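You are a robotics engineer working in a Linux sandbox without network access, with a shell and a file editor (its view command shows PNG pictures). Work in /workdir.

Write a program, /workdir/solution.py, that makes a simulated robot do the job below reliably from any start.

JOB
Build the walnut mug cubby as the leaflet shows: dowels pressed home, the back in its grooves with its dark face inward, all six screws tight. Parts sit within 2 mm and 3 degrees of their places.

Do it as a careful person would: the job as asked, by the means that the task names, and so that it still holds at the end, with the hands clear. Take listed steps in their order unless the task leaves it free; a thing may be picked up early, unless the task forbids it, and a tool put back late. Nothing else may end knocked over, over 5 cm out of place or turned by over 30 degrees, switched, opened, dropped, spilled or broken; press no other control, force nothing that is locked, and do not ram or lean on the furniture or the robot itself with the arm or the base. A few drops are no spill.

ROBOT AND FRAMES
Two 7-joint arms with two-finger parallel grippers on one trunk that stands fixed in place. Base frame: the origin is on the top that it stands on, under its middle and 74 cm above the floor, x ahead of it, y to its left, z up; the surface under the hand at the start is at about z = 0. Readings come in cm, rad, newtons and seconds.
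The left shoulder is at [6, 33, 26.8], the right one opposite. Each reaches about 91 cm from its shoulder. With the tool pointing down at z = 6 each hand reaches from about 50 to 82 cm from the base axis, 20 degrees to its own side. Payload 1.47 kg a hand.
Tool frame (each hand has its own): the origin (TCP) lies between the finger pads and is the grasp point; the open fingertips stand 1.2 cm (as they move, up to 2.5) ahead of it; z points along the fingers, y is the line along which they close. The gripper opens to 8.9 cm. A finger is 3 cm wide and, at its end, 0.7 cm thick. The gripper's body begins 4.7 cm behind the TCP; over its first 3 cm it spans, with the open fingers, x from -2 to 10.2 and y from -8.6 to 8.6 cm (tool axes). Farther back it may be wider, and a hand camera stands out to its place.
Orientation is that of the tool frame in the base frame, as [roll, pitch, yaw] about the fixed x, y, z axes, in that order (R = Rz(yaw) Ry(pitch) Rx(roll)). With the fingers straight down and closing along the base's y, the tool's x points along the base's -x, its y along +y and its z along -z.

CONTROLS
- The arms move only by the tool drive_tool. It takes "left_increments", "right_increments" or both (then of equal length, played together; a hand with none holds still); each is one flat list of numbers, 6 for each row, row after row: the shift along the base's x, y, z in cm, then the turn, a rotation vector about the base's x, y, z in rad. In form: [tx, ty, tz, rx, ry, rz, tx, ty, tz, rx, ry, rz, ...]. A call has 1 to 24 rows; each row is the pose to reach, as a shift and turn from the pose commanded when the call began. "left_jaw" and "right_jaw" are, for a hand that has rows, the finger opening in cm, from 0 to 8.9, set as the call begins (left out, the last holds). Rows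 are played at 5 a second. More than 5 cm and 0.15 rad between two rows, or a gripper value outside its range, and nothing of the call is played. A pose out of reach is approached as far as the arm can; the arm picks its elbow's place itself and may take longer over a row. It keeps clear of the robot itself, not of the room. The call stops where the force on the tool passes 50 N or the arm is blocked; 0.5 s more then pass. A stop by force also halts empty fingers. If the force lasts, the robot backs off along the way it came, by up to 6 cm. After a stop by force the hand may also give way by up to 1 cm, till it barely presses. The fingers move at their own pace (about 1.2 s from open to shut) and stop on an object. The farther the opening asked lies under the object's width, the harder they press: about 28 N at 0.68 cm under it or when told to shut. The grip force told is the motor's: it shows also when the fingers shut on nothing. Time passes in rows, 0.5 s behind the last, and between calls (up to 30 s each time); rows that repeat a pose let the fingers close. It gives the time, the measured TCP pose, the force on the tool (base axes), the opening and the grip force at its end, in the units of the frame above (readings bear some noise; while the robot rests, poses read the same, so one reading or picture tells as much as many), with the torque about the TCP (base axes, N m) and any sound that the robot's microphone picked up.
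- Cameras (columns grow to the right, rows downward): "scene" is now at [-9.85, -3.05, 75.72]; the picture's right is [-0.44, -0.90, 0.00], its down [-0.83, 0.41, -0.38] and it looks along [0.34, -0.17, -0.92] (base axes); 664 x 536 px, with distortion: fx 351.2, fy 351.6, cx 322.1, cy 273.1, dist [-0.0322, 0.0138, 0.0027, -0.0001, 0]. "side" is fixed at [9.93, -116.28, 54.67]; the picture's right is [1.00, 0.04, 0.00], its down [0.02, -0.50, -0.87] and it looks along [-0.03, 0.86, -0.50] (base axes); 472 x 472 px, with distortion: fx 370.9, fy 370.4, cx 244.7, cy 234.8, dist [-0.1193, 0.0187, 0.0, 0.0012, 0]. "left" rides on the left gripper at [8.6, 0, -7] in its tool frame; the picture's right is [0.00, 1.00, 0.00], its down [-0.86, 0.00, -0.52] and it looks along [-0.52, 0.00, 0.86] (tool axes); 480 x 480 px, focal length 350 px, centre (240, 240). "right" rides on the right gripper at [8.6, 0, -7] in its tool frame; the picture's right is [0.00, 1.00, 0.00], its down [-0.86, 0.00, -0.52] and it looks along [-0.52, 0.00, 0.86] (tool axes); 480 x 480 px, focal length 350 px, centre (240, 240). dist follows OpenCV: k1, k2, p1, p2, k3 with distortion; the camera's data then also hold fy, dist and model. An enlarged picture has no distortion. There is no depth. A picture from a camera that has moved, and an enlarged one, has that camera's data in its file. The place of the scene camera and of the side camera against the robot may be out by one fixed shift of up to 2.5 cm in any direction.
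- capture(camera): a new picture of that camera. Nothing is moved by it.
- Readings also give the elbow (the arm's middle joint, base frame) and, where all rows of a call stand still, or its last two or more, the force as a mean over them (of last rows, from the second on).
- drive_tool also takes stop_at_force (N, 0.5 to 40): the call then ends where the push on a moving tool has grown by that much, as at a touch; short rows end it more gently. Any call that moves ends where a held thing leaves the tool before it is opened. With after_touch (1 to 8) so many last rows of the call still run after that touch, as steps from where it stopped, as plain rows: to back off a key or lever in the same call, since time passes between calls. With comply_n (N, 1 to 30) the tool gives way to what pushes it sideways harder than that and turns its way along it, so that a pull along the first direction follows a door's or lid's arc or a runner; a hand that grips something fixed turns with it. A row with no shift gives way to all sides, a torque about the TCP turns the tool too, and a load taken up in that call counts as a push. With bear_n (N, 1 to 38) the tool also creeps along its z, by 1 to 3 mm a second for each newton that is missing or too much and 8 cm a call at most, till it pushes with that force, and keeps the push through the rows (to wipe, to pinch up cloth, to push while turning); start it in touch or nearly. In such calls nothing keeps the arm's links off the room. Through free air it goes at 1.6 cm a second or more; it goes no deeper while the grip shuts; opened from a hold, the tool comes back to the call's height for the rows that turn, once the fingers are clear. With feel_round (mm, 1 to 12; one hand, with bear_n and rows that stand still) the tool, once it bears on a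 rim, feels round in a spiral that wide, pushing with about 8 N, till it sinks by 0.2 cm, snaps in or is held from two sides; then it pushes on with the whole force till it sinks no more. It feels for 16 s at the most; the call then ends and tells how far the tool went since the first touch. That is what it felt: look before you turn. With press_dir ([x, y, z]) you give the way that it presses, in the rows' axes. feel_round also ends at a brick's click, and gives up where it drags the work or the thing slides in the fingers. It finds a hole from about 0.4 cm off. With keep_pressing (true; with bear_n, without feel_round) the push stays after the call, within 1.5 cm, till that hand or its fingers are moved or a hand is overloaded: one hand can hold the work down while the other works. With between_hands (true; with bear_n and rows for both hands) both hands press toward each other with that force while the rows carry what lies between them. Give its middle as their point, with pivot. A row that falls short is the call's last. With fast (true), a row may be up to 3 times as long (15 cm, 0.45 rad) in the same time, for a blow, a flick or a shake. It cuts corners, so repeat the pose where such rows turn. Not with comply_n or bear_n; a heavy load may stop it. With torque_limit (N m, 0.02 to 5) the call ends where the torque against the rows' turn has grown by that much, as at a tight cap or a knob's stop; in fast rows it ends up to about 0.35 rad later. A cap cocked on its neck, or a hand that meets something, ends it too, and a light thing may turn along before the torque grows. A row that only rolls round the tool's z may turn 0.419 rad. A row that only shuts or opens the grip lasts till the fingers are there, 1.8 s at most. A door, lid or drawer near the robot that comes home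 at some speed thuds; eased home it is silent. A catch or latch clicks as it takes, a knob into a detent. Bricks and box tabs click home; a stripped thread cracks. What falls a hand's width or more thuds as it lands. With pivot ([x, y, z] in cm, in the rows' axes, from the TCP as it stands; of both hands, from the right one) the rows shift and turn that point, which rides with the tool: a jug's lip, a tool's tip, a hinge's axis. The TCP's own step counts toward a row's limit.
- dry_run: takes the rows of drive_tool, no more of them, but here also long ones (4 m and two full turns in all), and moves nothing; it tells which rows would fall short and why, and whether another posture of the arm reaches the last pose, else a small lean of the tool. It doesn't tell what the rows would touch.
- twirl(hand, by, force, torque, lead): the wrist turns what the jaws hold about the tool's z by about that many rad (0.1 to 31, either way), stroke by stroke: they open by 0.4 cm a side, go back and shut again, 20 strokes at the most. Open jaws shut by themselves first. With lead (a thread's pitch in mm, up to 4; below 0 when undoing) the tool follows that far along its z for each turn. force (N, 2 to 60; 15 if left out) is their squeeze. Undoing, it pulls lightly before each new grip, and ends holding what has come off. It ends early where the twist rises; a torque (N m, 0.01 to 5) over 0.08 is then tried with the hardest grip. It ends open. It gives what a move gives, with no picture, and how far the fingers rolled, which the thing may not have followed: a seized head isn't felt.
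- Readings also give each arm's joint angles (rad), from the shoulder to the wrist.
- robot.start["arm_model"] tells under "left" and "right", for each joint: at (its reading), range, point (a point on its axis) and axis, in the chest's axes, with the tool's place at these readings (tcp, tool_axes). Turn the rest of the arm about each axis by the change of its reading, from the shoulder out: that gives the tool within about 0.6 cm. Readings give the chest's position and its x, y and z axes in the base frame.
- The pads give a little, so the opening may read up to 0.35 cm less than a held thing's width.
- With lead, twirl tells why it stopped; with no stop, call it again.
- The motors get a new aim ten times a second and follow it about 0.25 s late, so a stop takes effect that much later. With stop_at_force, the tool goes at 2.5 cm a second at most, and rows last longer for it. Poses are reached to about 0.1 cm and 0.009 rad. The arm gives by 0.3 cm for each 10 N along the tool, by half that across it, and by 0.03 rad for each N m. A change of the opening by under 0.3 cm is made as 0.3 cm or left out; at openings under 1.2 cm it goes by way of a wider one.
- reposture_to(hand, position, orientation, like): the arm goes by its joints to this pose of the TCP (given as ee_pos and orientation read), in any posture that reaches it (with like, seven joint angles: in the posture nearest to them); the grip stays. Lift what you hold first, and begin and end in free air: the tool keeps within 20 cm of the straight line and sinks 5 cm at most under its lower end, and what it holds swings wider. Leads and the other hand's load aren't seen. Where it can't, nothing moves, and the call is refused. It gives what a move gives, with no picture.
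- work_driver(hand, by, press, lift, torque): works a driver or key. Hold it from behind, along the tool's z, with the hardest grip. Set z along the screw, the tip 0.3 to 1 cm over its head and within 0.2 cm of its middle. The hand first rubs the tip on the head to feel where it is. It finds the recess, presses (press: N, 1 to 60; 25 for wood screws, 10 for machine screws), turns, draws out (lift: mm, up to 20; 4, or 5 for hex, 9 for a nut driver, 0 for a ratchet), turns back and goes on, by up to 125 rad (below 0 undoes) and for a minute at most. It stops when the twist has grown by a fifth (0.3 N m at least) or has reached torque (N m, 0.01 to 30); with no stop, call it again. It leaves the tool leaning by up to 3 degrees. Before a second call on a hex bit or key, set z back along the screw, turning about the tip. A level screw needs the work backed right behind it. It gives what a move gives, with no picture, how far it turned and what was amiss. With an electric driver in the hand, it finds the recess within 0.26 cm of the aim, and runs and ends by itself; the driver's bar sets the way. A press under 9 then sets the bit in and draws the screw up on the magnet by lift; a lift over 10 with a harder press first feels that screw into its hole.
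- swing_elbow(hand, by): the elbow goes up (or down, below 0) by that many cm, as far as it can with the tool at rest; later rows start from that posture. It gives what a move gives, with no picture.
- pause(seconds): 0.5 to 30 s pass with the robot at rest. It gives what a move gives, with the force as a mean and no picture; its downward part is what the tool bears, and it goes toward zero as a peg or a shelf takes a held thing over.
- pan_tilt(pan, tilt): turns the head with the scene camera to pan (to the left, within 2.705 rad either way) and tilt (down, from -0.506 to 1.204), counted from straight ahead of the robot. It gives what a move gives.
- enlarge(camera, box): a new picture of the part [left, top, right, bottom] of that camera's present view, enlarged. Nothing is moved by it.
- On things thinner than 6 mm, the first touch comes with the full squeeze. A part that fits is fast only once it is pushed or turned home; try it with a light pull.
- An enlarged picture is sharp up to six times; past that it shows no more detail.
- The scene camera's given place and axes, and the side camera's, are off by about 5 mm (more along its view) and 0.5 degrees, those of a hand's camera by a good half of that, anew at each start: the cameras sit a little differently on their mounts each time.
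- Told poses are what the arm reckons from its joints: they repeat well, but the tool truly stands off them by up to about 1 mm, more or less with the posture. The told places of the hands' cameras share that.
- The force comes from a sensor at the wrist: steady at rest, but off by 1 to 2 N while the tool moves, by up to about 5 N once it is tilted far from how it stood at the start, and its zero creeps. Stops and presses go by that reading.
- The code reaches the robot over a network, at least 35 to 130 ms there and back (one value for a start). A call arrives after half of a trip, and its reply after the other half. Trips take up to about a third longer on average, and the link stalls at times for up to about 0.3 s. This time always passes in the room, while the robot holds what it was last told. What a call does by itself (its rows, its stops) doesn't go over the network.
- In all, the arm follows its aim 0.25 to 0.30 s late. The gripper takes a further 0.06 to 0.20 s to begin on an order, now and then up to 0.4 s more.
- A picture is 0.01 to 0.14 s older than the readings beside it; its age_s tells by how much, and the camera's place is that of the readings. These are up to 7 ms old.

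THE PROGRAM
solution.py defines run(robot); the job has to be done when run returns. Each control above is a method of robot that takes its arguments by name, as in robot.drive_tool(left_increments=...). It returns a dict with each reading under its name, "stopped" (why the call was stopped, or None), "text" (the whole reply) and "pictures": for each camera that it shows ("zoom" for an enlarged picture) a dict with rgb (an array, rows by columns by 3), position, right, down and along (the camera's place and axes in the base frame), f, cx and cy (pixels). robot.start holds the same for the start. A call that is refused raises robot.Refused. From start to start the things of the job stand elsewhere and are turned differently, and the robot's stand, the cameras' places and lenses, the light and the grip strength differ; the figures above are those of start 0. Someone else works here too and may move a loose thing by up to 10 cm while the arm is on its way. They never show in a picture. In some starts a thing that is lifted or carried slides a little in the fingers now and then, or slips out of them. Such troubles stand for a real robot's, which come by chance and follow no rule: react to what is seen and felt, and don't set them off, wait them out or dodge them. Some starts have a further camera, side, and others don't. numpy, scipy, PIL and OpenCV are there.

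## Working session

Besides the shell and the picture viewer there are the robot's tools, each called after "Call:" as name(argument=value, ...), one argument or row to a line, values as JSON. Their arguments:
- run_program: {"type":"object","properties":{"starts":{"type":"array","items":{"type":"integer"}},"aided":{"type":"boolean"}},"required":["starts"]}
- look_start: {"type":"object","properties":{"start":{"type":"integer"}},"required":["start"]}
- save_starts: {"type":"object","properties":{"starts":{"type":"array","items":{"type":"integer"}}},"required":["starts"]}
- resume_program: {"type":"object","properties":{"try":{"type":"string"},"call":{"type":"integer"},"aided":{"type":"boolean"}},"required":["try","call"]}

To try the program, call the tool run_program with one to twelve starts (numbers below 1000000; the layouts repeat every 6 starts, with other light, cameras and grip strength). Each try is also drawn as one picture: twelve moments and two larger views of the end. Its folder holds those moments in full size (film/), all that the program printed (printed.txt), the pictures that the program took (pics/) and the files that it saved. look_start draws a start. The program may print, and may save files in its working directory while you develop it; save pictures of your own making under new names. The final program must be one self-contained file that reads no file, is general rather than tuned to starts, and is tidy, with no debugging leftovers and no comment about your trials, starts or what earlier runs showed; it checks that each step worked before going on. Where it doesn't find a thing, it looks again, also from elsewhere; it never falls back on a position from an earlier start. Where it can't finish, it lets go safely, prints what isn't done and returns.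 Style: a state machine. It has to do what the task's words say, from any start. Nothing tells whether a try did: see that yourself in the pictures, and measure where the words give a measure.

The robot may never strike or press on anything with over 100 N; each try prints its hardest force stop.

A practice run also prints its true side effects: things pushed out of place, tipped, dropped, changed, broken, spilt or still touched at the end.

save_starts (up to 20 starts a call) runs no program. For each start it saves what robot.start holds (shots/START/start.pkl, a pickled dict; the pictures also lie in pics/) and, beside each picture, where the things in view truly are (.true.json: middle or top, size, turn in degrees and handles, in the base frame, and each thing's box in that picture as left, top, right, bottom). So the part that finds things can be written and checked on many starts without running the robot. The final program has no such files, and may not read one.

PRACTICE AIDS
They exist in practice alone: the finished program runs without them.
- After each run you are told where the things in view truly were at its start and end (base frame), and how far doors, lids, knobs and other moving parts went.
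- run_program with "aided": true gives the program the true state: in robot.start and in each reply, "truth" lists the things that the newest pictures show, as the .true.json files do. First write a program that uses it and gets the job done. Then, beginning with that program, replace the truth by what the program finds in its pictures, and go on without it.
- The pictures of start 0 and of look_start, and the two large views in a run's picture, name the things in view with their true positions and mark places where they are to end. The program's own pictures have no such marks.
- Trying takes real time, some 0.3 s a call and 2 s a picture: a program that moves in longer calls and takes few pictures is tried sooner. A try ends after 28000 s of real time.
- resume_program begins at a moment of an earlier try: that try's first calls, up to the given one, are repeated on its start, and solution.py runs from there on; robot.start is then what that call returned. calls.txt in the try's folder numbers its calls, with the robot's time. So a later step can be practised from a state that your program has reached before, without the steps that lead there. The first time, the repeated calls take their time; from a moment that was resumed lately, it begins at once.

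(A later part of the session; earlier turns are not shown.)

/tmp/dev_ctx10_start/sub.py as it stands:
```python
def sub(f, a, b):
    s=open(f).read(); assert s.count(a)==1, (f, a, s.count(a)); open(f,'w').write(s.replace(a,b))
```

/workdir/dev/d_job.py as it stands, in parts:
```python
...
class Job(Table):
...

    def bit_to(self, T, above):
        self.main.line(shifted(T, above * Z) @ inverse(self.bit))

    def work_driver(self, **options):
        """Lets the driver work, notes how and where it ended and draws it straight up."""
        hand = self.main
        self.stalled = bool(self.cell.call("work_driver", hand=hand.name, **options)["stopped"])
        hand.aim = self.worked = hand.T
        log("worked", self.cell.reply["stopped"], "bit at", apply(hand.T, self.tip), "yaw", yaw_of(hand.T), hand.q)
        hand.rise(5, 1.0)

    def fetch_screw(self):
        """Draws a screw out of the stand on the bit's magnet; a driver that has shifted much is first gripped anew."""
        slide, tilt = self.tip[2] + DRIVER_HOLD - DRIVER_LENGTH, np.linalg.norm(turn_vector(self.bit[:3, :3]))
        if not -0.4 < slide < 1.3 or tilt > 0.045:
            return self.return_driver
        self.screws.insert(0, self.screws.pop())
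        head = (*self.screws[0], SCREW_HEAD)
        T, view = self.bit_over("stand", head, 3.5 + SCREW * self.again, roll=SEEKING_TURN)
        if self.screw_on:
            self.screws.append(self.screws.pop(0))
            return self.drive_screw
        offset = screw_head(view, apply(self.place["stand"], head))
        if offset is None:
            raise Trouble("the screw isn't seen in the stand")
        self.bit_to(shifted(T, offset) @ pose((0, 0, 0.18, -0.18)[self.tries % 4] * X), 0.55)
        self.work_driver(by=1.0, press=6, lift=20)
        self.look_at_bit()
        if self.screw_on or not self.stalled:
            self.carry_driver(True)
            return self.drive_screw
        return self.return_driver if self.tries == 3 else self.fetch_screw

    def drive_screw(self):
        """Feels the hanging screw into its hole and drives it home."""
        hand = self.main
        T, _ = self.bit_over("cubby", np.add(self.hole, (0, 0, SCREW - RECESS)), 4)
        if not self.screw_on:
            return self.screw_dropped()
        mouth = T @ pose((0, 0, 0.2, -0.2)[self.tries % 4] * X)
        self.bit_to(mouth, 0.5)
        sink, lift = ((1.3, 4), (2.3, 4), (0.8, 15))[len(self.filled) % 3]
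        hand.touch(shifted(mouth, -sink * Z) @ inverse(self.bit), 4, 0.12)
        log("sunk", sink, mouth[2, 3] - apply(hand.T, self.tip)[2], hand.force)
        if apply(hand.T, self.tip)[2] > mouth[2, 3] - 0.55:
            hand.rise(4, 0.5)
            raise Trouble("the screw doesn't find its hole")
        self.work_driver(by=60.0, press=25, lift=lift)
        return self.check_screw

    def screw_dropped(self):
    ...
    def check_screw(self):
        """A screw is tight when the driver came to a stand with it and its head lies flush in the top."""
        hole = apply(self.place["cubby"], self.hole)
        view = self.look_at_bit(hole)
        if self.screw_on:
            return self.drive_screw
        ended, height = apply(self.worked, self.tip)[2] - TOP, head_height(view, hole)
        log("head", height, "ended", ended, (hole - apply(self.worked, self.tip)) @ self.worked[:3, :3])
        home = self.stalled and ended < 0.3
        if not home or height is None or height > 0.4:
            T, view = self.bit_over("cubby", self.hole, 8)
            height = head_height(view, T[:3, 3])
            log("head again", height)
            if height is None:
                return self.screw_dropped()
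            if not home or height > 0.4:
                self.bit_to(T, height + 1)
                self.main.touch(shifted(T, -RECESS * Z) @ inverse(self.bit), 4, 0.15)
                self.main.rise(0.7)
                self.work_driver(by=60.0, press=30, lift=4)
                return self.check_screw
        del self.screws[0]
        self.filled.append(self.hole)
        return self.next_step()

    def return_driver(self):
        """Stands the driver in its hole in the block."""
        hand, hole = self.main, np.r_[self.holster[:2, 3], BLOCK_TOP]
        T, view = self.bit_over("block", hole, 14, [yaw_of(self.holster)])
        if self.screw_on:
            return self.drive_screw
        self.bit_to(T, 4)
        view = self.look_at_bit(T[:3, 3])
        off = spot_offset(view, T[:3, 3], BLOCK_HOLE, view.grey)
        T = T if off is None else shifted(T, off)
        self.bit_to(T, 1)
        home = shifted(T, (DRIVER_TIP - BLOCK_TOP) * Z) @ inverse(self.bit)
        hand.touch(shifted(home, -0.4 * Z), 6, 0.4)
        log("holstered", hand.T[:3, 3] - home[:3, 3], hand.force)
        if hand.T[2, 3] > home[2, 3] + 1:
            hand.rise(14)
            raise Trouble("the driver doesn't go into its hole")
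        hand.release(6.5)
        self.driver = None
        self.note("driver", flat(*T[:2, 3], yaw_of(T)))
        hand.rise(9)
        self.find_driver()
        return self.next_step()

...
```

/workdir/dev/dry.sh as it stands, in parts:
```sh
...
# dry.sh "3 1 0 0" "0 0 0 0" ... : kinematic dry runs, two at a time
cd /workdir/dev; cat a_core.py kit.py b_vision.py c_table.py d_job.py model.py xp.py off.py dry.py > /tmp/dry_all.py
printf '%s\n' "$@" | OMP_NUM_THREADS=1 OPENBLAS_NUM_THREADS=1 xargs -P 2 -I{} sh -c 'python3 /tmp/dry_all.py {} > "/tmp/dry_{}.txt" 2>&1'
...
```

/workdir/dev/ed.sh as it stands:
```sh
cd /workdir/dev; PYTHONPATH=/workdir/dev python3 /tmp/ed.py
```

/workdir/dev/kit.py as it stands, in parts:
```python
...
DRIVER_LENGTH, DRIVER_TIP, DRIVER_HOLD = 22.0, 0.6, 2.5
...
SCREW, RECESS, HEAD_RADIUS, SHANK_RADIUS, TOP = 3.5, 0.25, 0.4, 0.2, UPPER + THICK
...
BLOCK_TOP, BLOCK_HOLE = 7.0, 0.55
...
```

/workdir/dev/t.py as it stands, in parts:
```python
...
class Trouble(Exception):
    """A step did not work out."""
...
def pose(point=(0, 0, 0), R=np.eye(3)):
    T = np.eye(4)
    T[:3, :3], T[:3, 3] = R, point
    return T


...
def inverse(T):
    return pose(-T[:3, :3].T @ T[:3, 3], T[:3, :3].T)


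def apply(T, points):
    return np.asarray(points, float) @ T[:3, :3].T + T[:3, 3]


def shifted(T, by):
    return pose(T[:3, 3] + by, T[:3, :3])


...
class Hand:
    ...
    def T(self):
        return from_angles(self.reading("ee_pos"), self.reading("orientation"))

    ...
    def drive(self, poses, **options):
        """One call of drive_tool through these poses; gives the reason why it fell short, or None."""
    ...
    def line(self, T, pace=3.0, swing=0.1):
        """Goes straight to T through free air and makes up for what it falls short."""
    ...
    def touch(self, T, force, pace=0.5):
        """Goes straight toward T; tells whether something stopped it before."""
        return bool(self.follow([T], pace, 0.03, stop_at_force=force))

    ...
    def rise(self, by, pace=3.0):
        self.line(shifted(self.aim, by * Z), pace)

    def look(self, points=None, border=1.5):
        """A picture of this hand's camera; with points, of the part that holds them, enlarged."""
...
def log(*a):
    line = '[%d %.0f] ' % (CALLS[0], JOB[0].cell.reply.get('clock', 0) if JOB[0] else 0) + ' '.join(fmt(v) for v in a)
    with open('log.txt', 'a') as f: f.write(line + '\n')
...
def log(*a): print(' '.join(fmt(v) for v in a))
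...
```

```bash
cd /workdir/dev; cat > /tmp/ed.py <<'EOF'
from sub import sub
sub("d_job.py", '''    def bit_to(self, T, above):
        self.main.line(shifted(T, above * Z) @ inverse(self.bit))
''', '''    def bit_to(self, T, above):
        """Takes the bit's tip over a pose, and makes up for what the arm misses it by."""
        hand = self.main
        hand.line(shifted(T, above * Z) @ inverse(self.bit))
        for _ in range(2):
            miss = (T[:3, 3] - apply(hand.look().tool, self.tip)) * (1, 1, 0)
            log("   miss", miss, (T[:3, 3] - apply(hand.T, self.tip)))
            if np.linalg.norm(miss) < 0.07:
                break
            hand.drive([shifted(hand.aim, miss)])

    def lower_bit(self, height, force, pace):
        """Lowers the bit's tip to this height or to a touch; gives the height that it has then."""
        hand = self.main
        hand.touch(shifted(hand.aim, (height - apply(hand.T, self.tip)[2]) * Z), force, pace)
        return apply(hand.T, self.tip)[2]
''')
sub("d_job.py", '''        mouth = T @ pose((0, 0, 0.2, -0.2)[self.tries % 4] * X)
        self.bit_to(mouth, 0.5)
        sink, lift = ((1.3, 4), (2.3, 4), (0.8, 15))[len(self.filled) % 3]
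        hand.touch(shifted(mouth, -sink * Z) @ inverse(self.bit), 4, 0.12)
        log("sunk", sink, mouth[2, 3] - apply(hand.T, self.tip)[2], hand.force)
        if apply(hand.T, self.tip)[2] > mouth[2, 3] - 0.55:
            hand.rise(4, 0.5)
            raise Trouble("the screw doesn't find its hole")
        self.work_driver(by=60.0, press=25, lift=lift)
        return self.check_screw
''', '''        for offset in NEARBY:
            self.bit_to(T @ pose(offset), 0.5)
            depth = T[2, 3] - self.lower_bit(T[2, 3] - 2.3, 4, 0.12)
            log("sunk", offset, depth, hand.force, T[:3, 3] - apply(hand.T, self.tip))
            if depth > 0.55:
                self.work_driver(by=60.0, press=25, lift=4)
                return self.check_screw
            hand.rise(0.8, 0.5)
        hand.rise(4)
        raise Trouble("the screw doesn't find its hole")
''')
sub("d_job.py", '''                self.main.touch(shifted(T, -RECESS * Z) @ inverse(self.bit), 4, 0.15)
''', '''                self.lower_bit(TOP - RECESS, 4, 0.15)
''')
sub("d_job.py", '''        home = shifted(T, (DRIVER_TIP - BLOCK_TOP) * Z) @ inverse(self.bit)
        hand.touch(shifted(home, -0.4 * Z), 6, 0.4)
        log("holstered", hand.T[:3, 3] - home[:3, 3], hand.force)
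        if hand.T[2, 3] > home[2, 3] + 1:
''', '''        height = self.lower_bit(DRIVER_TIP - 0.4, 6, 0.4)
        log("holstered", height - DRIVER_TIP, T[:3, 3] - apply(hand.T, self.tip), hand.force)
        if height > DRIVER_TIP + 1:
''')
sub("d_job.py", "or tilt > 0.045:", "or tilt > 0.04:")
EOF
./ed.sh; cat kit.py; cat c_table.py
```

```text
# ---------------------------------------------------------------- the kit
# The cubby's frame lies under the middle of its bottom: x toward its back, y to the left, z up.
# A part's frame lies in its middle, with the axes that it has in the finished cubby.

THICK, HEIGHT = 1.6, 18.3
UPPER = THICK + HEIGHT
BOARD_ROUNDING, DRIVER_ROUNDING = 0.12, 0.7
HALF = {"bottom": (7.5, 17, 0.8), "left side": (7.5, 0.8, 9.15), "right side": (7.5, 0.8, 9.15),
        "divider": (6.85, 0.8, 9.15), "back": (0.15, 15.9, 9.65), "top": (7.5, 17, 0.8)}
PLACE = {"bottom": (0, 0, 0.8), "left side": (0, 16.2, 10.75), "right side": (0, -16.2, 10.75),
         "divider": (-0.65, 0, 10.75), "back": (6.57, 0, 10.75), "top": (0, 0, 20.7)}
HOLES = {part: [(x, PLACE[part][1], THICK) for x in (-4.8, 3.5)] for part in ("left side", "right side", "divider")}

# The rack's frame: x along its boards, y across them, z up from the table.
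SLOT = {"back": -11.15, "right side": -6.0, "divider": -0.5, "left side": 5.0, "top": 11.0}
RACK_FLOOR = 0.8


def in_rack(part, slot=None):
    """The pose of a part in the rack's frame."""
    axes = {"back": np.c_[Y, -X, Z], "top": np.c_[Z, -X, -Y]}.get(part, np.c_[Z, -Y, X])
    return pose((0, SLOT[slot or part], RACK_FLOOR + (np.abs(axes) @ HALF[part])[2]), axes)


RACK_BASE = [(pose((0, 0, 0.4)), (7, 14.5, 0.4))] + [(pose((x, 0, 2)), (1.5, 14.5, 2)) for x in (-5.5, 5.5)]
STAND = (pose((0, 0, 1.55)), (3, 9, 1.55))
BLOCK = (pose((0, 0, 3.5)), (3.5, 9.5, 3.5))
DRIVER = (pose((0, 0, 15.9)), (2.1, 2.1, 6.7))
LEAFLET = [(x, y, z) for x, z in ((-9.65, 0), (9.65, 0), (6.5, 26.5)) for y in (-21, 21)]
LEAFLET_STEPS = [(pose((0.3 * z, 0, z + 2.2)), (9.65 - 0.3 * z, 21, 2.2)) for z in np.arange(6) * 4.4]
STAND_PINS = (pose((0, 0, 3.8)), (1.9, 7.9, 0.7))
BLOCK_TOOLS = (pose((0, 0, 13.3)), (2, 6.5, 6.5))
HOLE_RADIUS = 0.39
PINS = [(x, y) for x in (-1.5, 1.5) for y in (-7.5, -4.5, -1.5, 1.5, 4.5, 7.5)]
SCREW_HEAD, DOWEL_TOP = 3.95, 4.5
DOWEL, DOWEL_HOME, DOWEL_HALF = 3.0, 3.5, (0.4, 0.4, 1.5)

# The tool's pose from a dowel's middle: it leans, so that the arm also reaches the holes near its own base.
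DOWEL_GRIP = aimed((0, 0, 0.5), turn(rad(15) * Y) @ -Z, X) @ pose((-0.6, 0, -TIP))

# The tool's poses from a board's frame: in the rack, at the dowel end, and at the upper end.
RACK_GRIP = {"left side": aimed((6.5, 0, 1.5), -X, Z), "right side": aimed((8.1, 0, 1.5), -X, Z),
             "divider": aimed((6.3, 0, 1.5), -X, Z), "back": aimed((0, 0, 8.3), -Z, -Y), "top": aimed((6.2, 0, 0), -X, -Y)}
FOOT_GRIP = aimed((-1, 0, -7.65), Z, -X)
HEAD_GRIP = aimed((0.3, 0, 7.6), -Z, X)
TOP_SPREAD = (0.5, 0.1, 0.5, 0.03, 0.05, 0.02)

# Postures, high over the table, by which the wrist that holds the top turns round without its weight twisting it.
WRIST_TURN = [(0.9, -0.5, 0, 1.3, 0.2, 2.2, 2.4), (1.5, -0.4, 0, 1.5, -0.5, 1.8, -0.4),
              (1.4, -0.3, 0, 1.6, -1.8, 1.0, -0.1), (0.9, -0.4, 0, 1.9, -2.5, 1.1, 0.4)]

DRIVER_LENGTH, DRIVER_TIP, DRIVER_HOLD = 22.0, 0.6, 2.5
DRIVER_TOP = DRIVER_TIP + DRIVER_LENGTH
SCREW, RECESS, HEAD_RADIUS, SHANK_RADIUS, TOP = 3.5, 0.25, 0.4, 0.2, UPPER + THICK
SCREW_HOLES = [(x, y, TOP) for y in (16.2, -16.2, 0) for x in (-4.8, 3.5)]

BLOCK_TOP, BLOCK_HOLE = 7.0, 0.55

# The driver's yellow body in its bit's frame, and the point of the tool about which it tilts in the fingers.
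DRIVER_BODY, TILT_POINT = (pose((0, 0, -16.585)), (2.1, 2.1, 5.415)), np.array((0, 0, 1.2))

# How far the wrist turns by itself when the bit seeks a screw's recess.
SEEKING_TURN = 1.3


# ---------------------------------------------------------------- the things on the table

class Table:
    """What is known of the things on the table, and the ways to look for them.

    The main hand is the one before which the kit lies; the other one is the far hand."""

    def __init__(self, robot):
        self.cell = Cell(robot)
        self.main, self.far = self.cell.hands
        self.place = {}
        self.racked, self.built, self.filled = list(SLOT), ["bottom"], []

    def shapes(self, thing):
        """The boxes that a thing consists of, in its own frame."""
        if thing == "rack":
            return RACK_BASE + [(in_rack(part), HALF[part]) for part in self.racked]
        if thing == "cubby":
            return [(pose(PLACE[part]), HALF[part]) for part in self.built]
        return {"stand": [STAND], "block": [BLOCK], "driver": [DRIVER], "leaflet": LEAFLET_STEPS}[thing]

    def boxes(self, *things):
        return [(self.place[thing] @ T, half) for thing in things if thing in self.place for T, half in self.shapes(thing)]

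    def loads(self):
        return [(hand.T @ hand.held[0], hand.held[1]) for hand in self.cell.hands if hand.held]

    def hiders(self, *but):
        return self.boxes(*(thing for thing in self.place if thing not in ("leaflet", *but)))

    def note(self, thing, T=None):
        """Keeps where a thing stands, for the arms to stay clear of it."""
        self.place[thing] = T = self.place[thing] if T is None else T
        extra = {"stand": [STAND_PINS], "block": [BLOCK_TOOLS]}.get(thing, [])
        self.cell.boxes[thing] = self.boxes(thing) + [(T @ B, half) for B, half in extra]

    def add_part(self, part):
        self.built.append(part)
        self.note("cubby")

    def search(self, thing, views, near=None, within=13.0):
        """Looks for a thing's shape in the views, all over the table or near a point; tells whether it is there."""
        colour, low, high, yaws, spacing, least = SEARCH[thing]
        if near is not None:
            low, high = near[:2] - within, near[:2] + within
        solids = [LEAFLET] if thing == "leaflet" else [corners(*box) for box in self.shapes(thing)]
        hiders = self.boxes(*(other for other in ("rack", "driver") if other != thing)) + self.loads()
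        hiders += self.boxes("block") if thing == "stand" else []
        T, score = Silhouettes(views, colour, solids, hiders).find(low, high, rad(yaws), spacing)
        log("search", thing, T, score)
        if score > least:
            self.note(thing, T)
        return score > least

    def sightings(self, thing, view, camera=None):
        """A thing's outline, and the cubby's free holes; the numbers are its shift and turn on the table."""
        T, hiders, shapes = self.place[thing], self.hiders(thing) + self.loads(), self.shapes(thing)
        if thing == "rack" and "back" in self.racked:  # the thin back may lean in its slot
            B, half = shapes.pop(len(RACK_BASE) + self.racked.index("back"))
            hiders.append((T @ B, np.add(half, (0.8, 0, 0))))
        holes = SCREW_HOLES if "top" in self.built else [hole for part in HOLES for hole in HOLES[part]]
        holes = [hole for hole in holes if hole not in self.filled and thing == "cubby"]
        return [Sighting(view, lambda n: T @ flat(*n[:3]), shapes, hiders, rings, camera=camera)
                for rings in [None] + [ring_outline(holes, HOLE_RADIUS)] * bool(holes)]

    def track(self, thing, view, least=0.5, doubt=0.15):
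        """Makes a thing's place exact; tells whether it stands about where it stood."""
        fit = Fit(self.sightings(thing, view), (0.5, 0.5, 0.03), 1.0)
        share = fit.share(0.25 if thing == "rack" else 0.1)
        log("track", thing, fit.numbers * (1, 1, 57.3), "share", share, fit.supports, "doubt", fit.doubt)
        if share < least or fit.doubt[:2].max() > doubt:
            return False
        self.note(thing, self.place[thing] @ flat(*fit.numbers))
        return True

    def find(self, thing):
        """Looks for a thing from high above, from several places if need be."""
        hand, middle = self.main, self.place[thing][:3, 3]
        for offset in ((0, 0), (8, 8), (8, -8)):
            eye = np.r_[np.array([max(middle[0], 26), middle[1]]) + offset, 52 + 6 * ("top" in self.built)]
            options = [viewpoint(eye, middle, X)]
            if hand.held:  # the load hides the middle of the picture
                sides = [self.place[thing][:3, :3] @ turn(heading * Z) @ X for heading in self.outward(thing, (0, 0), 6)]
                options = [aimed(np.r_[middle[:2] + np.divide(offset, 2), 48], -Z, side) for side in sides]
            hand.travel(options[hand.choose([[option] for option in options])])
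            view = hand.look()
            if self.track(thing, view) or (self.search(thing, [view], middle) and self.track(thing, view)):
                return view
        raise Trouble(f"the {thing} is not to be seen")

    def find_driver(self):
        """Finds the middle and the turn of the driver's square upper end, from straight above."""
        hand = self.main
        for _ in range(4):
            T = self.place["driver"]
            hand.travel(viewpoint(T[:3, 3] + 50 * Z, T[:3, 3], X))
            view = hand.look(apply(T, (0, 0, DRIVER_TOP)), 6)
            patches = cv2.findContours(is_yellow(view).astype(np.uint8), cv2.RETR_EXTERNAL, cv2.CHAIN_APPROX_NONE)[0]
            outline = max(patches, key=cv2.contourArea, default=np.zeros((1, 1, 2)))[:, 0] + 0.5
            middle, size, angle = cv2.minAreaRect(view.at_height(outline, DRIVER_TOP - 0.5)[:, :2].astype(np.float32))
            log("driver", middle, size, angle)
            if np.abs(np.subtract(size, 4.2)).max() < 0.35:
                self.note("driver", flat(*middle, yaw_of(T) + wrap(4 * (rad(angle) - yaw_of(T))) / 4))
                return
            if not self.search("driver", [hand.look()], T[:3, 3]):
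                break
        raise Trouble("the driver is not to be seen")

    def approach(self, thing, options, above, roll=0.0):
        """Takes the main hand over the best of some poses in a thing's frame and looks; gives that pose and the view.

        At that pose the hand will have room to roll by this angle."""
        hand = self.main
        for least, doubt in ((0.5, 0.15), (0.4, 1), (0.3, 1), (0.3, 1)):
            targets = [self.place[thing] @ option for option in options]
            ways = [[drawn_back(T, above), T] + [T @ flat(0, 0, roll, z) for z in (0, -7) if roll] for T in targets]
            best = hand.choose(ways)
            hand.travel(*ways[best])
            view = hand.look()
            if not self.track(thing, view, least, doubt):
                self.find(thing)
                if thing == "cubby" and len(self.built) == 1 and self.off_site()[1].max() > 2:
                    raise Astray("the bottom has been moved")
            elif np.linalg.norm((self.place[thing] @ options[best] - targets[best])[:3, 3]) < 1.2:
                return self.place[thing] @ options[best], view
        raise Trouble(f"the {thing} doesn't keep its place")

    def outward(self, thing, point, count):
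        """Headings in a thing's frame, those first that point away from the main arm's base."""
        away = np.array(point[:2]) - apply(inverse(self.place[thing]), self.main.base)[:2]
        return sorted(np.arange(count) * 2 * np.pi / count, key=lambda h: -away @ (np.cos(h), np.sin(h)))

    def watch(self, hand, target, eyes):
        """Takes a hand's camera to one of some eyes, with their upward sides; y counts toward the main arm's side."""
        T = self.place["cubby"] @ np.diag((1, self.main.side, 1, 1))
        options = [viewpoint(apply(T, eye), apply(T, target), T[:3, :3] @ up) for eye, up in eyes]
        hand.travel(options[hand.choose([[option] for option in options])])

    def park(self, hand):
        """Takes a hand up and away, with its arm's broad shoulder turned from where the other one works."""
        away = np.array((24, 8 * hand.side, 47) if hand is self.main else (-14, 52 * hand.side, 40))
        posture = hand.travel(aimed(hand.base + away, -Z, away))
        if abs(hand.q[0] - posture[0]) > 0.2:
            hand.reposture(posture)

    def building_site(self):
        """Where both arms can work on the cubby and nothing stands in its way."""
        side, others = self.main.side, self.boxes("rack", "block", "stand", "leaflet")
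        rim = np.array([(x, y, 1) for x in np.linspace(-7.5, 7.5, 5) for y in np.linspace(-17, 17, 9)])

        def cost(T):
            gap = min(box_distance(apply(T, rim), B, half).min() for B, half in others)
            reach = np.linalg.norm(apply(T, (-4.8, 16.2 * side, 0)) - self.main.base)
            return np.hypot(T[0, 3] - 28.5, (T[1, 3] - 24 * side) / 1.5) + 2 * max(3.5 - gap, 0) + 2 * max(16.5 - reach, 0)

        sites = [flat(x, y * side, rad(32.5 - x) * side) for x in np.arange(26.5, 30, 0.5) for y in np.arange(20, 28, 0.5)]
        return min(sites, key=cost)

    def off_site(self):
        """The middle and the ends of the bottom's face, and how far each lies from its place on the building site."""
        spots = np.array([(0, 0, THICK), (0, 11, THICK), (0, -11, THICK)])
        return spots, np.linalg.norm(apply(self.building_site(), spots) - apply(self.place["cubby"], spots), axis=1)

    def locate_in_rack(self, part, view):
        """The pose of one board in the rack, where it has some play."""
        rack, slot = self.place["rack"], pose((0, SLOT[part], 2))
        others = [(rack @ B, half) for B, half in RACK_BASE + [(in_rack(p), HALF[p]) for p in self.racked if p != part]]
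        board = Sighting(view, lambda n: rack @ slot @ moved(np.eye(4), n[:6]) @ inverse(slot) @ in_rack(part),
                         [(np.eye(4), HALF[part])], others + self.boxes("cubby"))
        fit = Fit([board], (0.5, 0.15, 0.05, 0.03, 0.002, 0.015), 1.3)
        log("in rack", part, fit.numbers, fit.support, fit.doubt)
        if fit.share(0.1) < 0.5:
            raise Trouble(f"the {part} isn't seen in the rack")
        return board.place(fit.numbers)

    def measure_held(self, holder, views):
        """Finds how a board lies in a hand, which these views show."""
        (T, half), tool = holder.held, holder.tool_in(views[0])
        best, found = 0.6, None
        for reach, slide, twist in [(2.0, 0.4, 0)] + [(3.5, 1.5, twist) for twist in (0, 0.2, -0.2, 0.4, -0.4, 0.6, -0.6)]:
            B = pose(R=turn(twist * Y)) @ T
            sightings = [Sighting(view, lambda n: tool @ moved(np.eye(4), n[:6]) @ B, [(np.eye(4), half)], self.hiders(),
                                  image=view.unwooden + 0.12 * view.grey) for view in views]
            fit = Fit(sightings, (slide, 0.15, slide, 0.015, 0.08, 0.008), reach)
            share = fit.share(0.08)
            log("held", holder.name, twist, fit.numbers, "share", share, fit.support, "doubt", fit.doubt)
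            if share > best + 0.1 * (found is not None):
                best, found = share, moved(np.eye(4), fit.numbers) @ B
            if best > 0.75:
                break
        if found is None:
            raise Trouble(f"the board isn't seen in the {holder.name} hand")
        holder.carry(found, half)
        if np.linalg.norm((found - T)[:3, 3]) > 3:
            raise Trouble(f"the board has shifted in the {holder.name} hand")

    def measure_over(self, holder, spread, reach, cubby_spread=(0.2, 0.2, 0.006)):
        """The other hand's camera sees how a board lies in the holder's fingers; gives its pose in the cubby's frame."""
        T, tool, (B, half), view = self.place["cubby"], holder.T, holder.held, holder.other.look()
        gripper = [(tool @ pose((0, 0, -3)), (1.7, 2.3, 5.7)), (tool @ pose((0, 0, -12)), (6, 6, 8))]
        mount = np.repeat((0.3, 0.006), 3) * (1 if holder is self.main else 0.1)

        def camera(n):
            return view.T @ moved(np.eye(4), n[9:15])

        board = Sighting(view, lambda n: tool @ moved(np.eye(4), n[:6]) @ B, [(np.eye(4), half)],
                         self.hiders("driver") + gripper, camera=camera)
        cubby = Sighting(view, lambda n: T @ flat(*n[6:9]), self.shapes("cubby"),
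                         self.hiders("cubby", "driver") + self.loads() + gripper, camera=camera)
        fit = Fit([board, cubby], (*spread, *cubby_spread, *mount), reach)
        relative = inverse(cubby.place(fit.numbers)) @ board.place(fit.numbers)
        log("over", fit.numbers[:9], fit.supports, cubby.expected, relative, fit.doubt[:9])
        if fit.supports[0] < 0.5 or (fit.supports[1] < 0.5 and cubby.expected > 20 and cubby_spread[0] > 0.01):
            raise Trouble("the board isn't seen over the cubby")
        holder.carry(moved(np.eye(4), fit.numbers[:6]) @ B, half)
        self.note("cubby", cubby.place(fit.numbers))
        return relative

    def measure_laid_top(self):
        """The shift and turn by which the loose top lies off the uprights, as seen from behind and from one end."""
        T, views = self.place["cubby"], []
        for eyes in ([((22, 10, 45), X)], [((0, 25, 48), Y), ((4, 25, 48), X)]):
            self.watch(self.main, (0, 0, 15), eyes)
            views.append(self.main.look())
        *frame, top = self.shapes("cubby")
        sightings = [Sighting(view, place, boxes, self.hiders("cubby") + [(T @ B, half) for B, half in rest])
                     for view in views for place, boxes, rest in ((lambda n: T @ flat(*n[:3]), frame, [top]),
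                                                                  (lambda n: T @ flat(*n[:3]) @ flat(*n[3:6]), [top], frame))]
        fit = Fit(sightings, (0.3, 0.3, 0.01, 0.5, 0.5, 0.02), 1.5)
        log("laid top", fit.numbers, fit.supports, fit.doubt)
        if fit.share(0.15) < 0.6:
            raise Trouble("the top isn't seen on the cubby")
        self.note("cubby", T @ flat(*fit.numbers[:3]))
        return fit.numbers[3:]
```

```bash
cd /workdir/dev; cat b_vision.py; cat xp.py; cat mk.sh
```

```text
# ---------------------------------------------------------------- seeing

class View:
    """A picture of a hand's camera, with the camera's pose and the tool's. Colours count from the table's."""

    def __init__(self, picture, camera_error, table_colour, opening):
        axes = nearest_rotation(np.c_[picture["right"], picture["down"], picture["along"]])
        self.picture, self.told = picture, pose(picture["position"], axes)
        self.T, self.tool = self.told @ camera_error, self.told @ inverse(MOUNT)
        self.f, self.centre = picture["f"], np.array([picture["cx"], picture["cy"]], float)
        self.rgb = cv2.GaussianBlur(np.asarray(picture["rgb"], np.float32), (0, 0), 0.8)
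        self.size = np.array(self.rgb.shape[1::-1])
        colour = self.rgb / table_colour * np.mean(table_colour) + 12
        self.grey = colour.mean(2)
        self.red, self.yellow = np.moveaxis(np.log(colour[..., :2] / colour[..., 1:]), 2, 0)
        self.unwooden, self.unyellow = np.moveaxis(np.diff(colour) * (2.5, 1), 2, 0)
        reach = TIP - 1.3 * (opening / WIDE_OPEN) ** 2
        self.fingers = [(self.tool @ pose((0, s * (opening / 2 + 0.8), reach - 4)), (1.8, 0.95, 4.2)) for s in (-1, 1)]

    def pixels(self, in_camera):
        return self.centre + self.f * in_camera[..., :2] / np.maximum(in_camera[..., 2:], 0.1)

    def project(self, points):
        return self.pixels(apply(inverse(self.T), points))

    def inside(self, pixels, border=3):
        return ((pixels > border) & (pixels < self.size - 1 - border)).all(-1)

    def at_height(self, pixels, z):
        rays = np.concatenate([(pixels - self.centre) / self.f, np.ones(np.shape(pixels)[:-1] + (1,))], -1)
        rays = rays @ self.T[:3, :3].T
        return self.T[:3, 3] + rays * ((z - self.T[2, 3]) / np.minimum(rays[..., 2], -1e-3))[..., None]

    def meets(self, points, boxes):
        """How far before each point, in cm, the line of sight through it first meets one of the boxes."""
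        before = np.full(len(points), -np.inf)
        for T, half in boxes:
            eye = apply(inverse(T), self.T[:3, 3])
            ray = apply(inverse(T), points) - eye + 1e-9
            a, b = (np.negative(half) - eye) / ray, (np.array(half) - eye) / ray
            enter, leave = np.minimum(a, b).max(-1), np.maximum(a, b).min(-1)
            hit = (enter < leave) & (leave > 0)
            before = np.maximum(before, np.where(hit, (1 - enter) * np.linalg.norm(ray, axis=-1), -np.inf))
        return before

    def sees(self, points, boxes=()):
        """Which points lie in the picture and are hidden neither by the fingers nor by these boxes."""
        return self.inside(self.project(points)) & (self.meets(points, [*self.fingers, *boxes]) < 0.25)


def table_colour(views):
    """The commonest colour in the middle of the table."""
    points = np.mgrid[0:60, -36:36, 0:1].reshape(3, -1).T.astype(float)
    colours = np.concatenate([view.rgb[tuple(view.project(points[view.sees(points)]).astype(int).T[::-1])]
                              for view in views])
    colours = np.log(colours + 1)
    middle = np.median(colours, 0)
    for spread in (0.3, 0.15, 0.08):
        off = colours - middle
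        middle = colours[np.abs(off - 0.7 * off.mean(1, keepdims=True)).max(1) < spread].mean(0)
    return np.exp(middle)


def corners(T, half):
    return apply(T, np.mgrid[-1:2:2, -1:2:2, -1:2:2].reshape(3, -1).T * half)


def is_wood(view):
    return view.red > 0.1


def is_pale_wood(view):
    return (view.red > 0.08) & (view.yellow > 0.08) & (view.grey > 0.4 * np.percentile(view.grey, 70))


def is_yellow(view):
    return view.yellow > 0.65


def is_not_table(view):
    tint = np.hypot(cv2.blur(view.red, (5, 5)), cv2.blur(view.yellow, (5, 5)))
    return ndimage.binary_closing(tint > 0.035, np.ones((3, 3)), 4, border_value=1)


# For each thing: its colour, the bounds of x and y, the turns and the spacing to try, and the least score to accept.
SEARCH = {"rack": (is_wood, (10, -90), (50, 90), range(-36, 37, 12), 5.0, 0.65),
          "cubby": (is_wood, (10, -70), (50, 70), (-30, 0, 30), 4.0, 0.7),
          "driver": (is_yellow, (0, -95), (60, 95), (0,), 2.5, 0.35),
          "block": (is_wood, (0, -95), (60, 95), range(-60, 91, 30), 2.5, 0.55),
          "stand": (is_pale_wood, (-3, -95), (50, 95), range(-60, 91, 30), 2.5, 0.6),
          "leaflet": (is_not_table, (38, -60), (72, 60), (-20, 0, 20), 6.0, 0.3)}


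class Silhouettes:
    """Finds where on the table a thing stands by laying its shape over the patches of its colour."""

    SHRINK = 3

    def __init__(self, views, colour, solids, hiders=()):
        self.views, self.solids = views, [np.array(solid, float) for solid in solids]
        self.middle = np.concatenate(self.solids).mean(0)
        self.masks = [cv2.resize(colour(view).astype(np.float32), tuple(view.size // self.SHRINK),
                                 interpolation=cv2.INTER_AREA) for view in views]
        self.clear = [1 - self.draw(view, [corners(*box) for box in (*view.fingers, *hiders)]) for view in views]

    def draw(self, view, solids):
        canvas = np.zeros(view.size[::-1] // self.SHRINK, np.uint8)
        for solid in solids:
            outline = cv2.convexHull(np.clip((view.project(solid) / self.SHRINK - 0.5) * 8, -3e4, 3e4).astype(np.int32))
            cv2.fillConvexPoly(canvas, outline, 1, shift=3)
        return canvas

    def score(self, place):
        """The share of the colour inside the shape, less its share in a band around it."""
        T, sums = flat(*place), np.zeros(4)
        solids = [apply(T, solid) for solid in self.solids]
        for view, mask, clear in zip(self.views, self.masks, self.clear):
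            if view.inside(view.project(apply(T, self.middle)), -0.25 * view.size[0]):
                shape = self.draw(view, solids)
                band = (cv2.dilate(shape, np.ones((7, 7))) - shape) & clear
                shape &= clear
                sums += [cv2.mean(mask, shape)[0] * shape.sum(), shape.sum(), cv2.mean(mask, band)[0] * band.sum(), band.sum()]
        return sums[0] / (sums[1] + 15) - (sums[2] + 10) / (sums[3] + 20)

    def find(self, low, high, yaws, spacing):
        """The best pose with x and y between these bounds, and its score."""
        grid = np.mgrid[low[0]:high[0]:spacing, low[1]:high[1]:spacing, 0:1].reshape(3, -1).T
        probes = grid + (0, 0, self.middle[2])
        hits, misses = np.zeros((2, len(grid)))
        for view, mask in zip(self.views, self.masks):
            seen = view.sees(probes)
            on = sample(cv2.dilate(mask, np.ones((3, 3))), view.project(probes) / self.SHRINK) > 0.5
            hits, misses = hits + (seen & on), misses + (seen & ~on)
        places = [(x, y, yaw) for x, y, _ in grid[hits > 2 * misses] for yaw in yaws]
        if not places:
            return None, 0.0
        best = [self.climb(np.array(place), spacing / 2) for place in sorted(places, key=self.score)[-3:]]
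        score, place = max(best, key=lambda found: found[0])
        return flat(*place), score

    def climb(self, place, step):
        score, size = self.score(place), np.linalg.norm(np.ptp(np.concatenate(self.solids), axis=0)[:2]) / 2
        while step > 0.15:
            tries = place + step * np.mgrid[-1:2, -1:2, -1:2].reshape(3, -1).T * (1, 1, 1 / size)
            scores = [self.score(p) for p in tries]
            if max(scores) > score:
                score, place = max(scores), tries[int(np.argmax(scores))]
            else:
                step /= 2
        return score, place


def sample(image, pixels):
    return ndimage.map_coordinates(image, [pixels[..., 1] - 0.5, pixels[..., 0] - 0.5], order=1, mode="nearest")


RING = 16


def box_outline(T, half, eye, rounding, spacing=0.4):
    """Rows (point, direction, way out) along the rounded edges of a box that bound it as seen from the eye."""
    facing, core = apply(inverse(T), eye), np.array(half) - rounding
    rows = [np.zeros((0, 3, 3))]
    for axis in range(3):
        a, b = (axis + 1) % 3, (axis + 2) % 3
        reach = max(core[axis] - 0.18, 0)
        for sa, sb in ((1, 1), (1, -1), (-1, 1), (-1, -1)):
            first, second = sa * facing[a] > core[a], sb * facing[b] > core[b]
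            if first != second:
                edge = np.zeros((max(int(2 * reach / spacing) + 1, 8 * (reach > 0)), 3, 3))
                edge[:, 0, axis], edge[:, 1, axis] = np.linspace(-reach, reach, len(edge)), 1
                edge[:, 0, a], edge[:, 0, b] = sa * core[a], sb * core[b]
                out = unit(np.cross(edge[0, 1], edge[0, 0] - facing))
                edge[:, 2] = out * np.sign(sa * out[a] + sb * out[b])
                edge[:, 0] += rounding * edge[:, 2]
                rows.append(edge)
    rows = np.concatenate(rows) @ T[:3, :3].T
    rows[:, 0] += T[:3, 3]
    return rows


def ring_outline(centres, radius):
    """The same for level circles."""
    angles = np.linspace(0, 2 * np.pi, RING, endpoint=False)
    out = np.c_[np.cos(angles), np.sin(angles), 0 * angles]
    rows = [np.stack([c + radius * out, np.cross(Z, out), out], 1) for c in np.reshape(centres, (-1, 3))]
    return np.concatenate([np.zeros((0, 3, 3)), *rows])


class Sighting:
    """The edges of one rigid thing in one view: the outline of its boxes, or else its round spots.

    `place` gives the thing's pose from the numbers that are sought. The image is lower inside the edges."""

    def __init__(self, view, place, boxes=(), hiders=(), rings=None, image=None, camera=None, rounding=BOARD_ROUNDING):
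        self.view, self.place, self.boxes, self.hiders, self.rings = view, place, boxes, hiders, rings
        self.image = image if image is not None else view.unwooden if rings is None else view.grey
        self.camera = camera or (lambda numbers: view.T)
        self.rounding, self.wooden = rounding, rings is None and rounding == BOARD_ROUNDING

    def in_camera(self, numbers, points):
        return apply(inverse(self.camera(numbers)) @ self.place(numbers), points)

    def visible(self, T):
        """The edge rows that are in sight; of an outline, those that have no other box right beside them."""
        view, solids = self.view, [*self.hiders, *((T @ B, half) for B, half in self.boxes)]
        if self.rings is not None:
            seen = view.sees(apply(T, self.rings[:, 0]), solids)
            return self.rings[np.repeat(seen.reshape(-1, RING).all(1), RING)]
        eye = apply(inverse(T), view.T[:3, 3])
        rows = np.concatenate([box_outline(B, half, eye, self.rounding) for B, half in self.boxes])
        free = [np.isinf(view.meets(apply(T, rows[:, 0] + (gap + 0.42 * self.rounding) * rows[:, 2]), solids))
                for gap in (0.03, 0.25)]
        return rows[view.sees(apply(T, rows[:, 0]), self.hiders) & free[0] & free[1]]

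    def search(self, numbers, reach):
        """Looks for each edge point within `reach` cm across the edge."""
        view, rows = self.view, self.visible(self.place(numbers))
        reach = reach if self.rings is None else min(reach, 0.5)
        points = self.in_camera(numbers, rows[:, 0])
        pixels = view.pixels(points)
        along, out = (view.pixels(self.in_camera(numbers, rows[:, 0] + 0.05 * rows[:, k])) - pixels for k in (1, 2))
        along /= np.linalg.norm(along, axis=1, keepdims=True) + 1e-9
        normal = along[:, ::-1] * (1, -1)
        normal *= np.sign((normal * out).sum(1))[:, None]
        scale = points[:, 2] / view.f
        span = int(np.clip(reach / np.median(scale), 2, 70)) + 2 if len(rows) else 2
        offsets = np.arange(-span, span + 1)
        grid = pixels[:, None] + offsets[:, None] * normal[:, None]
        profile = np.mean([sample(self.image, grid + s * along[:, None]) for s in (-1.5, 0, 1.5)], 0)
        rise = ndimage.gaussian_filter1d(profile, 0.8, axis=1, order=1, mode="nearest") * view.inside(grid, 1)
        peaks = (rise[:, 1:-1] >= rise[:, :-2]) & (rise[:, 1:-1] > rise[:, 2:])
        best = 1 + np.argmax(peaks * rise[:, 1:-1] * (1 - 0.4 * np.abs(offsets[1:-1]) / span), 1)
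        before, top, after = (rise[np.arange(len(rows)), best + k] for k in (-1, 0, 1))
        found = (top > 2) & (top >= np.maximum(before, after)) & (top > before + after - top)
        offset = offsets[best] + 0.5 * (before - after) / np.minimum(before - 2 * top + after, -1e-9)
        if self.rings is not None and len(rows):
            swell = np.median((offset * scale).reshape(-1, 2, RING // 2).mean(1), 1)
            offset -= np.repeat(np.clip(swell, -0.08, 0.08), RING) / scale
        self.expected, self.points = len(rows), rows[found, 0]
        self.normal, self.scale = normal[found], scale[found]
        self.target = (pixels + offset[:, None] * normal)[found]
        inner, outer = (sample(view.red, self.target + k * self.normal) for k in (-2, 0.5))
        shaded = (outer > 0.5 * inner) & self.wooden  # more wood lies beyond: a narrow face in the shade
        self.trust = np.where(shaded & (shaded.sum() < 0.6 * len(shaded)), 0.15, 1)

    def misfit(self, numbers):
        """How far, in cm, each edge point that was found lies from the model; the last number is the blur's share."""
        pixels = self.view.pixels(self.in_camera(numbers, self.points))
        blur = numbers[-1] * (self.rings is None)
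        return (((pixels - self.target) * self.normal).sum(1) - blur) * self.scale

    def support(self, numbers, tolerance=0.05):
        close = np.abs(self.misfit(numbers)) < np.maximum(tolerance, 0.8 * self.scale)
        return close.sum() / max(self.expected, 1)


class Fit:
    """The numbers that lay the models of some sightings best onto their pictures."""

    def __init__(self, sightings, spread, reach):
        spread = np.r_[spread, 0.3]
        numbers = np.zeros(len(spread))
        for reach in [*np.geomspace(reach, 0.15, int(np.log(reach / 0.15) / 0.5) + 2), 0.15]:
            for sighting in sightings:
                sighting.search(numbers, reach)
            for _ in range(4):
                misfit = self.misfit(sightings, numbers)
                noise = np.maximum(reach / 5, 0.5 * np.concatenate([s.scale for s in sightings]))
                weight = 0.5 * np.concatenate([s.trust for s in sightings]) / (noise * (1 + (misfit / noise) ** 2) ** 0.7)
                J = np.stack([self.misfit(sightings, numbers + 1e-3 * d) - misfit for d in np.diag(spread)], 1) * 1e3
                J *= weight[:, None]
                information = J.T @ J + np.eye(len(spread))
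                numbers = numbers - spread * np.linalg.solve(information, J.T @ (weight * misfit) + numbers / spread)
        self.sightings, self.solution, self.numbers = sightings, numbers, numbers[:-1]
        self.doubt = (np.sqrt(np.diag(np.linalg.inv(information))) * spread)[:-1]
        self.supports = [s.support(numbers) for s in sightings]
        self.support = np.average(self.supports, weights=[s.expected + 1e-9 for s in sightings])

    def share(self, tolerance):
        """The share of the edge points in sight that lie within this distance of the model."""
        for sighting in self.sightings:
            sighting.search(self.solution, 2 * tolerance)
        close = sum(s.support(self.solution, tolerance) * s.expected for s in self.sightings)
        return close / max(sum(s.expected for s in self.sightings), 20)

    @staticmethod
    def misfit(sightings, numbers):
        return np.concatenate([s.misfit(numbers) for s in sightings])


def dowel_slide(view, T):
    """How much lower than the pose T says the end of a held dowel is seen."""
    slide = np.arange(-0.8, 1.6, 0.02)
    end = np.outer(slide + DOWEL / 2 + 0.12, -Z)
    yellow = np.mean([sample(view.yellow, view.project(apply(T, end + y * Y))) for y in (-0.1, 0, 0.1)], 0)
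    fall = -ndimage.gaussian_filter1d(yellow, 4, order=1, mode="nearest") / 0.02
    log("dowel slide", slide[np.argmax(fall)], fall.max())
    return slide[np.argmax(fall)] if fall.max() > 0.35 else 0.0


def mark_slide(view, bit):
    """How far the driver has slid along itself from this pose in the tool, by the cross on its upper end; or None."""
    grid = np.mgrid[-0.7:0.71:0.04, -0.7:0.71:0.04, 0:1].reshape(3, -1).T - DRIVER_LENGTH * Z
    near, far = np.sort(np.abs(grid[:, :2]), 1).T
    cross, slides, matches = (near < 0.11) & (far < 0.5), np.arange(-1.5, 3, 0.01), []
    for slide in slides:
        pixels = view.project(apply(view.tool @ bit, grid + slide * Z))
        inside = view.inside(pixels, 1)
        matches.append(inside.mean() > 0.7 and np.corrcoef(cross[inside], sample(view.unyellow, pixels[inside]))[0, 1])
    log("mark", slides[np.argmax(matches)], max(matches))
    return slides[np.argmax(matches)] if max(matches) > 0.6 else None


def driver_pose(whole, close, bit, shift, tilt):
    """The bit's pose in the tool's frame, by the driver's cross in one view and its yellow body in another; or None.

    The driver may have shifted and tilted by about so much; how wide its rounded body looks depends on the light."""
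    def placed(start, n):
        return turned(shifted(start, n[:3]), (*n[3:5], 0), TILT_POINT)

    for guess, lean in [(guess, lean) for guess in (0, -1, 1.2) for lean in (0, 0.08, -0.08)]:
        found = placed(bit, (0, 0, guess, 0, lean))
        for _ in range(3):
            slide = mark_slide(whole, found)
            start = found @ pose((slide or 0) * Z)
            body = Sighting(close, lambda n: close.tool @ placed(start, n) @ np.diag((1, 1 + n[5], 1, 1)), [DRIVER_BODY],
                            image=close.unyellow, rounding=DRIVER_ROUNDING)
            fit = Fit([body], (shift, shift, 0.3 if slide is None else 0.001, tilt / 2, tilt, 0.02), 0.6)
            found = placed(start, fit.numbers)
            log("body", guess, lean, fit.numbers, fit.support, body.expected)
        if fit.share(0.08) > 0.85:
            return found
    return None


def hanging_screw(view, bit):
    """How far beside the bit's pose a screw is seen to hang, by its head's rim and its bluish shank; or None."""
    def seen(image, points):
        return sample(image, view.project(apply(view.tool @ bit, points)))

    grid = np.mgrid[-0.6:0.6:0.025, -0.4:0.4:0.025, 0:1].reshape(3, -1).T
    rim = np.array([(-np.cos(a), side * np.sin(a), 0) for a in rad(range(35, 126, 10)) for side in (-1, 1)])
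    line, sides = np.outer(np.linspace(1, 2.8, 12), Z), np.outer(np.resize((-1, 1), 12), Y)
    colours, edges = np.log(view.rgb + 12).transpose(2, 0, 1), []
    for points, out in ((HEAD_RADIUS * rim - RECESS * Z, rim), (line + SHANK_RADIUS * sides, sides)):
        inner, outer, beyond = (np.array([seen(colour, grid[:, None] + points + by * out) for colour in colours])
                                for by in (-0.04, 0.04, 0.12))
        step, calm = (np.linalg.norm(outer - other, axis=0) for other in (inner, beyond))
        edges.append((step / (step + calm + 0.1)).mean(1))
    score = np.mean(edges, 0)
    best = np.argmax(score)
    weight = np.maximum(score - score[best] + 0.03, 0) * (np.linalg.norm(grid - grid[best], axis=1) < 0.2)
    offset = np.average(grid, 0, weight)
    across = np.array([seen(view.yellow, line + offset + y * Y) for y in (-0.35, -0.1, 0, 0.1, 0.35)])
    blue = np.percentile(across[[0, 4]].mean(0) - across[1:4].mean(0), 25)
    log("hanging", offset, edges[0][best], edges[1][best], blue)
    return offset if min(edges[0][best], edges[1][best]) > 0.44 and blue > 0.035 else None


def spot_offset(view, point, radius, image):
    """How far from a point a round spot is seen, which is lower in the image than what is around it; or None."""
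    rim = Sighting(view, lambda n: pose((*n[:2], 0)), rings=ring_outline(point, radius), image=image)
    fit = Fit([rim], (0.2, 0.2), 0.5)
    log("spot", fit.numbers, fit.support, rim.expected)
    return np.r_[fit.numbers, 0] if fit.support > 0.6 else None


def screw_head(view, point):
    return spot_offset(view, point, HEAD_RADIUS, 100 * view.red)


def head_height(view, hole):
    """How far over the mouth of a hole a screw's head is seen; or None."""
    offsets = {height: screw_head(view, hole + height * Z) for height in np.arange(10) * 0.3}
    seen = [height for height, off in offsets.items() if off is not None]
    return min(seen, key=lambda height: np.linalg.norm(offsets[height]), default=None)

import pickle, time, os, traceback
from PIL import Image
np.set_printoptions(precision=3, suppress=True, linewidth=200)
CALLS = [0]; LOG = []; JOB = [None]
class Rob:
    def __init__(s, r): s.r = r; s.start = dict(r.start); s.start.setdefault('arm_model', MODEL); s.Refused = r.Refused
    def __getattr__(s, n):
        def f(**k):
            try: r = getattr(s.r, n)(**k)
            except s.r.Refused as e:
                log('REFUSED', n, e); raise
            CALLS[0] += 1
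            if r.get('sound') or r.get('heard'): log('SOUND', r.get('sound'), r.get('heard'))
            if r.get('stopped') and 'changed by as' not in r['stopped']: log('STOP', n, r['stopped'][:200], r['left_wrist_force'], r['right_wrist_force'])
            return r
        return f
def fmt(v):
    if isinstance(v, np.ndarray) and v.shape == (4, 4):
        if abs(v[2, 2] - 1) < 1e-9: return '(%.2f %.2f %.2f | %.2f)' % (*v[:3, 3], np.degrees(yaw_of(v)))
        return '(%.2f %.2f %.2f | %.2f %.2f %.2f)' % (*v[:3, 3], *np.degrees(turn_vector(v[:3, :3])))
    if isinstance(v, (float, np.floating)): return '%.3g' % v
    if isinstance(v, (list, tuple)) and v and isinstance(v[0], (float, np.floating)): return str(np.array(v))
    return str(v)
def log(*a):
    line = '[%d %.0f] ' % (CALLS[0], JOB[0].cell.reply.get('clock', 0) if JOB[0] else 0) + ' '.join(fmt(v) for v in a)
    with open('log.txt', 'a') as f: f.write(line + '\n')
def say(h, tag=''):
    r = h.cell.reply; n = h.name
    log(tag, 'p', h.T[:3, 3], 'F', r[n + '_wrist_force'], 'M', r[n + '_ft_torque'], 'open', r[n + '_opening'], r[n + '_grasp_force'], {k: str(v)[:300 if k != 'stopped' else 70] for k, v in r.items() if not k.startswith(('left', 'right', 'chest', 'head', 'text', 'truth', 'pictures', 'stopped in', 'stops so', 'clock')) and v})
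def shot(c, cam, name, at=None, size=None):
    r = c.call('capture', camera=cam); p = r['pictures'][cam]
    if at is not None:
        v = np.array(at) - p['position']; d = v @ p['along']
        u, w = p['cx'] + p['f'] * (v @ p['right']) / d, p['cy'] + p['f'] * (v @ p['down']) / d; s = size * p['f'] / d / 2
        H, W = p['rgb'].shape[:2]; s = min(s, min(H, W) / 2 - 1); u = np.clip(u, s, W - s); w = np.clip(w, s, H - s)
        r = c.call('enlarge', camera=cam, box=[int(u - s), int(w - s), int(u + s), int(w + s)]); p = r['pictures']['zoom']
    Image.fromarray(p['rgb']).save(name + '.png')
    return r
def tr(r, name, near=None, d=3):
    for t in r.get('truth', []):
        if name in t['name'] and (near is None or np.linalg.norm(np.array(t['centre']) - near) < d): log('   truth', t['name'], t['centre'], t.get('yaw'), t.get('tilt'), t.get('foot_top_z'))
_look = Hand.look
def _lk(s, *a, **k):
    v = _look(s, *a, **k); os.makedirs('v', exist_ok=True); v.call = CALLS[0]
    pickle.dump(((v.picture, s.camera_error, s.table_colour, s.opening), freeze(JOB[0])), open('v/%04d.pkl' % CALLS[0], 'wb')); return v
Hand.look = _lk
_sweep = Hand.sweep
def _sw(s, goal):
    r = _sweep(s, goal)
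    if not r: log('sweep', s.name, r, 'want', goal.round(2), 'got', s.q.round(2), s.cell.reply.get('stopped'))
    return r
Hand.sweep = _sw
def freeze(j):
    d = {k: v for k, v in j.__dict__.items() if k not in ('cell', 'main', 'far', 'survey', 'pending')}
    return pickle.dumps(dict(job=d, main=j.main.name, boxes=j.cell.boxes, calls=CALLS[0], reply={k: v for k, v in j.cell.reply.items() if k != 'pictures'},
        hands=[{k: v for k, v in h.__dict__.items() if k not in ('cell', 'arm')} for h in j.cell.hands]))
def thaw(j, blob):
    d = pickle.loads(blob); d['job'].pop('again', 0); j.__dict__.update(d['job']); j.cell.boxes = d['boxes']; j.cell.boxes['wall'] = WALL; CALLS[0] = d['calls']
    for h, v in zip(j.cell.hands, d['hands']): h.__dict__.update(v)
    j.main, j.far = j.cell.hands if d['main'] == 'left' else j.cell.hands[::-1]
    return d
def keep(j, name):
    log('KEEP', name); open('state_%s.pkl' % name, 'wb').write(freeze(j))
RESUME = [None]
_init = Job.__init__
def _ini(s, robot):
    JOB[0] = None; _init(s, Rob(robot)); JOB[0] = s
    if RESUME[0]:
        blob = open('/workdir/runs/' + RESUME[0][0], 'rb').read(); thaw(s, blob); s.visits.clear(); s.survey = getattr(s, RESUME[0][1])
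Job.__init__ = _ini
_enter = Job.enter
T0 = time.time()
def _en(s, state):
    log('STATE', state.__name__, s.part, s.hole, 'real %d' % (time.time() - T0))
    os.makedirs('s', exist_ok=True); open('s/%04d_%s.pkl' % (CALLS[0], state.__name__), 'wb').write(freeze(s))
    return _enter(s, state)
Job.enter = _en
#!/bin/bash
cd /workdir/dev; cat a_core.py kit.py b_vision.py c_table.py d_job.py model.py xp.py "$@" > /workdir/solution.py
```

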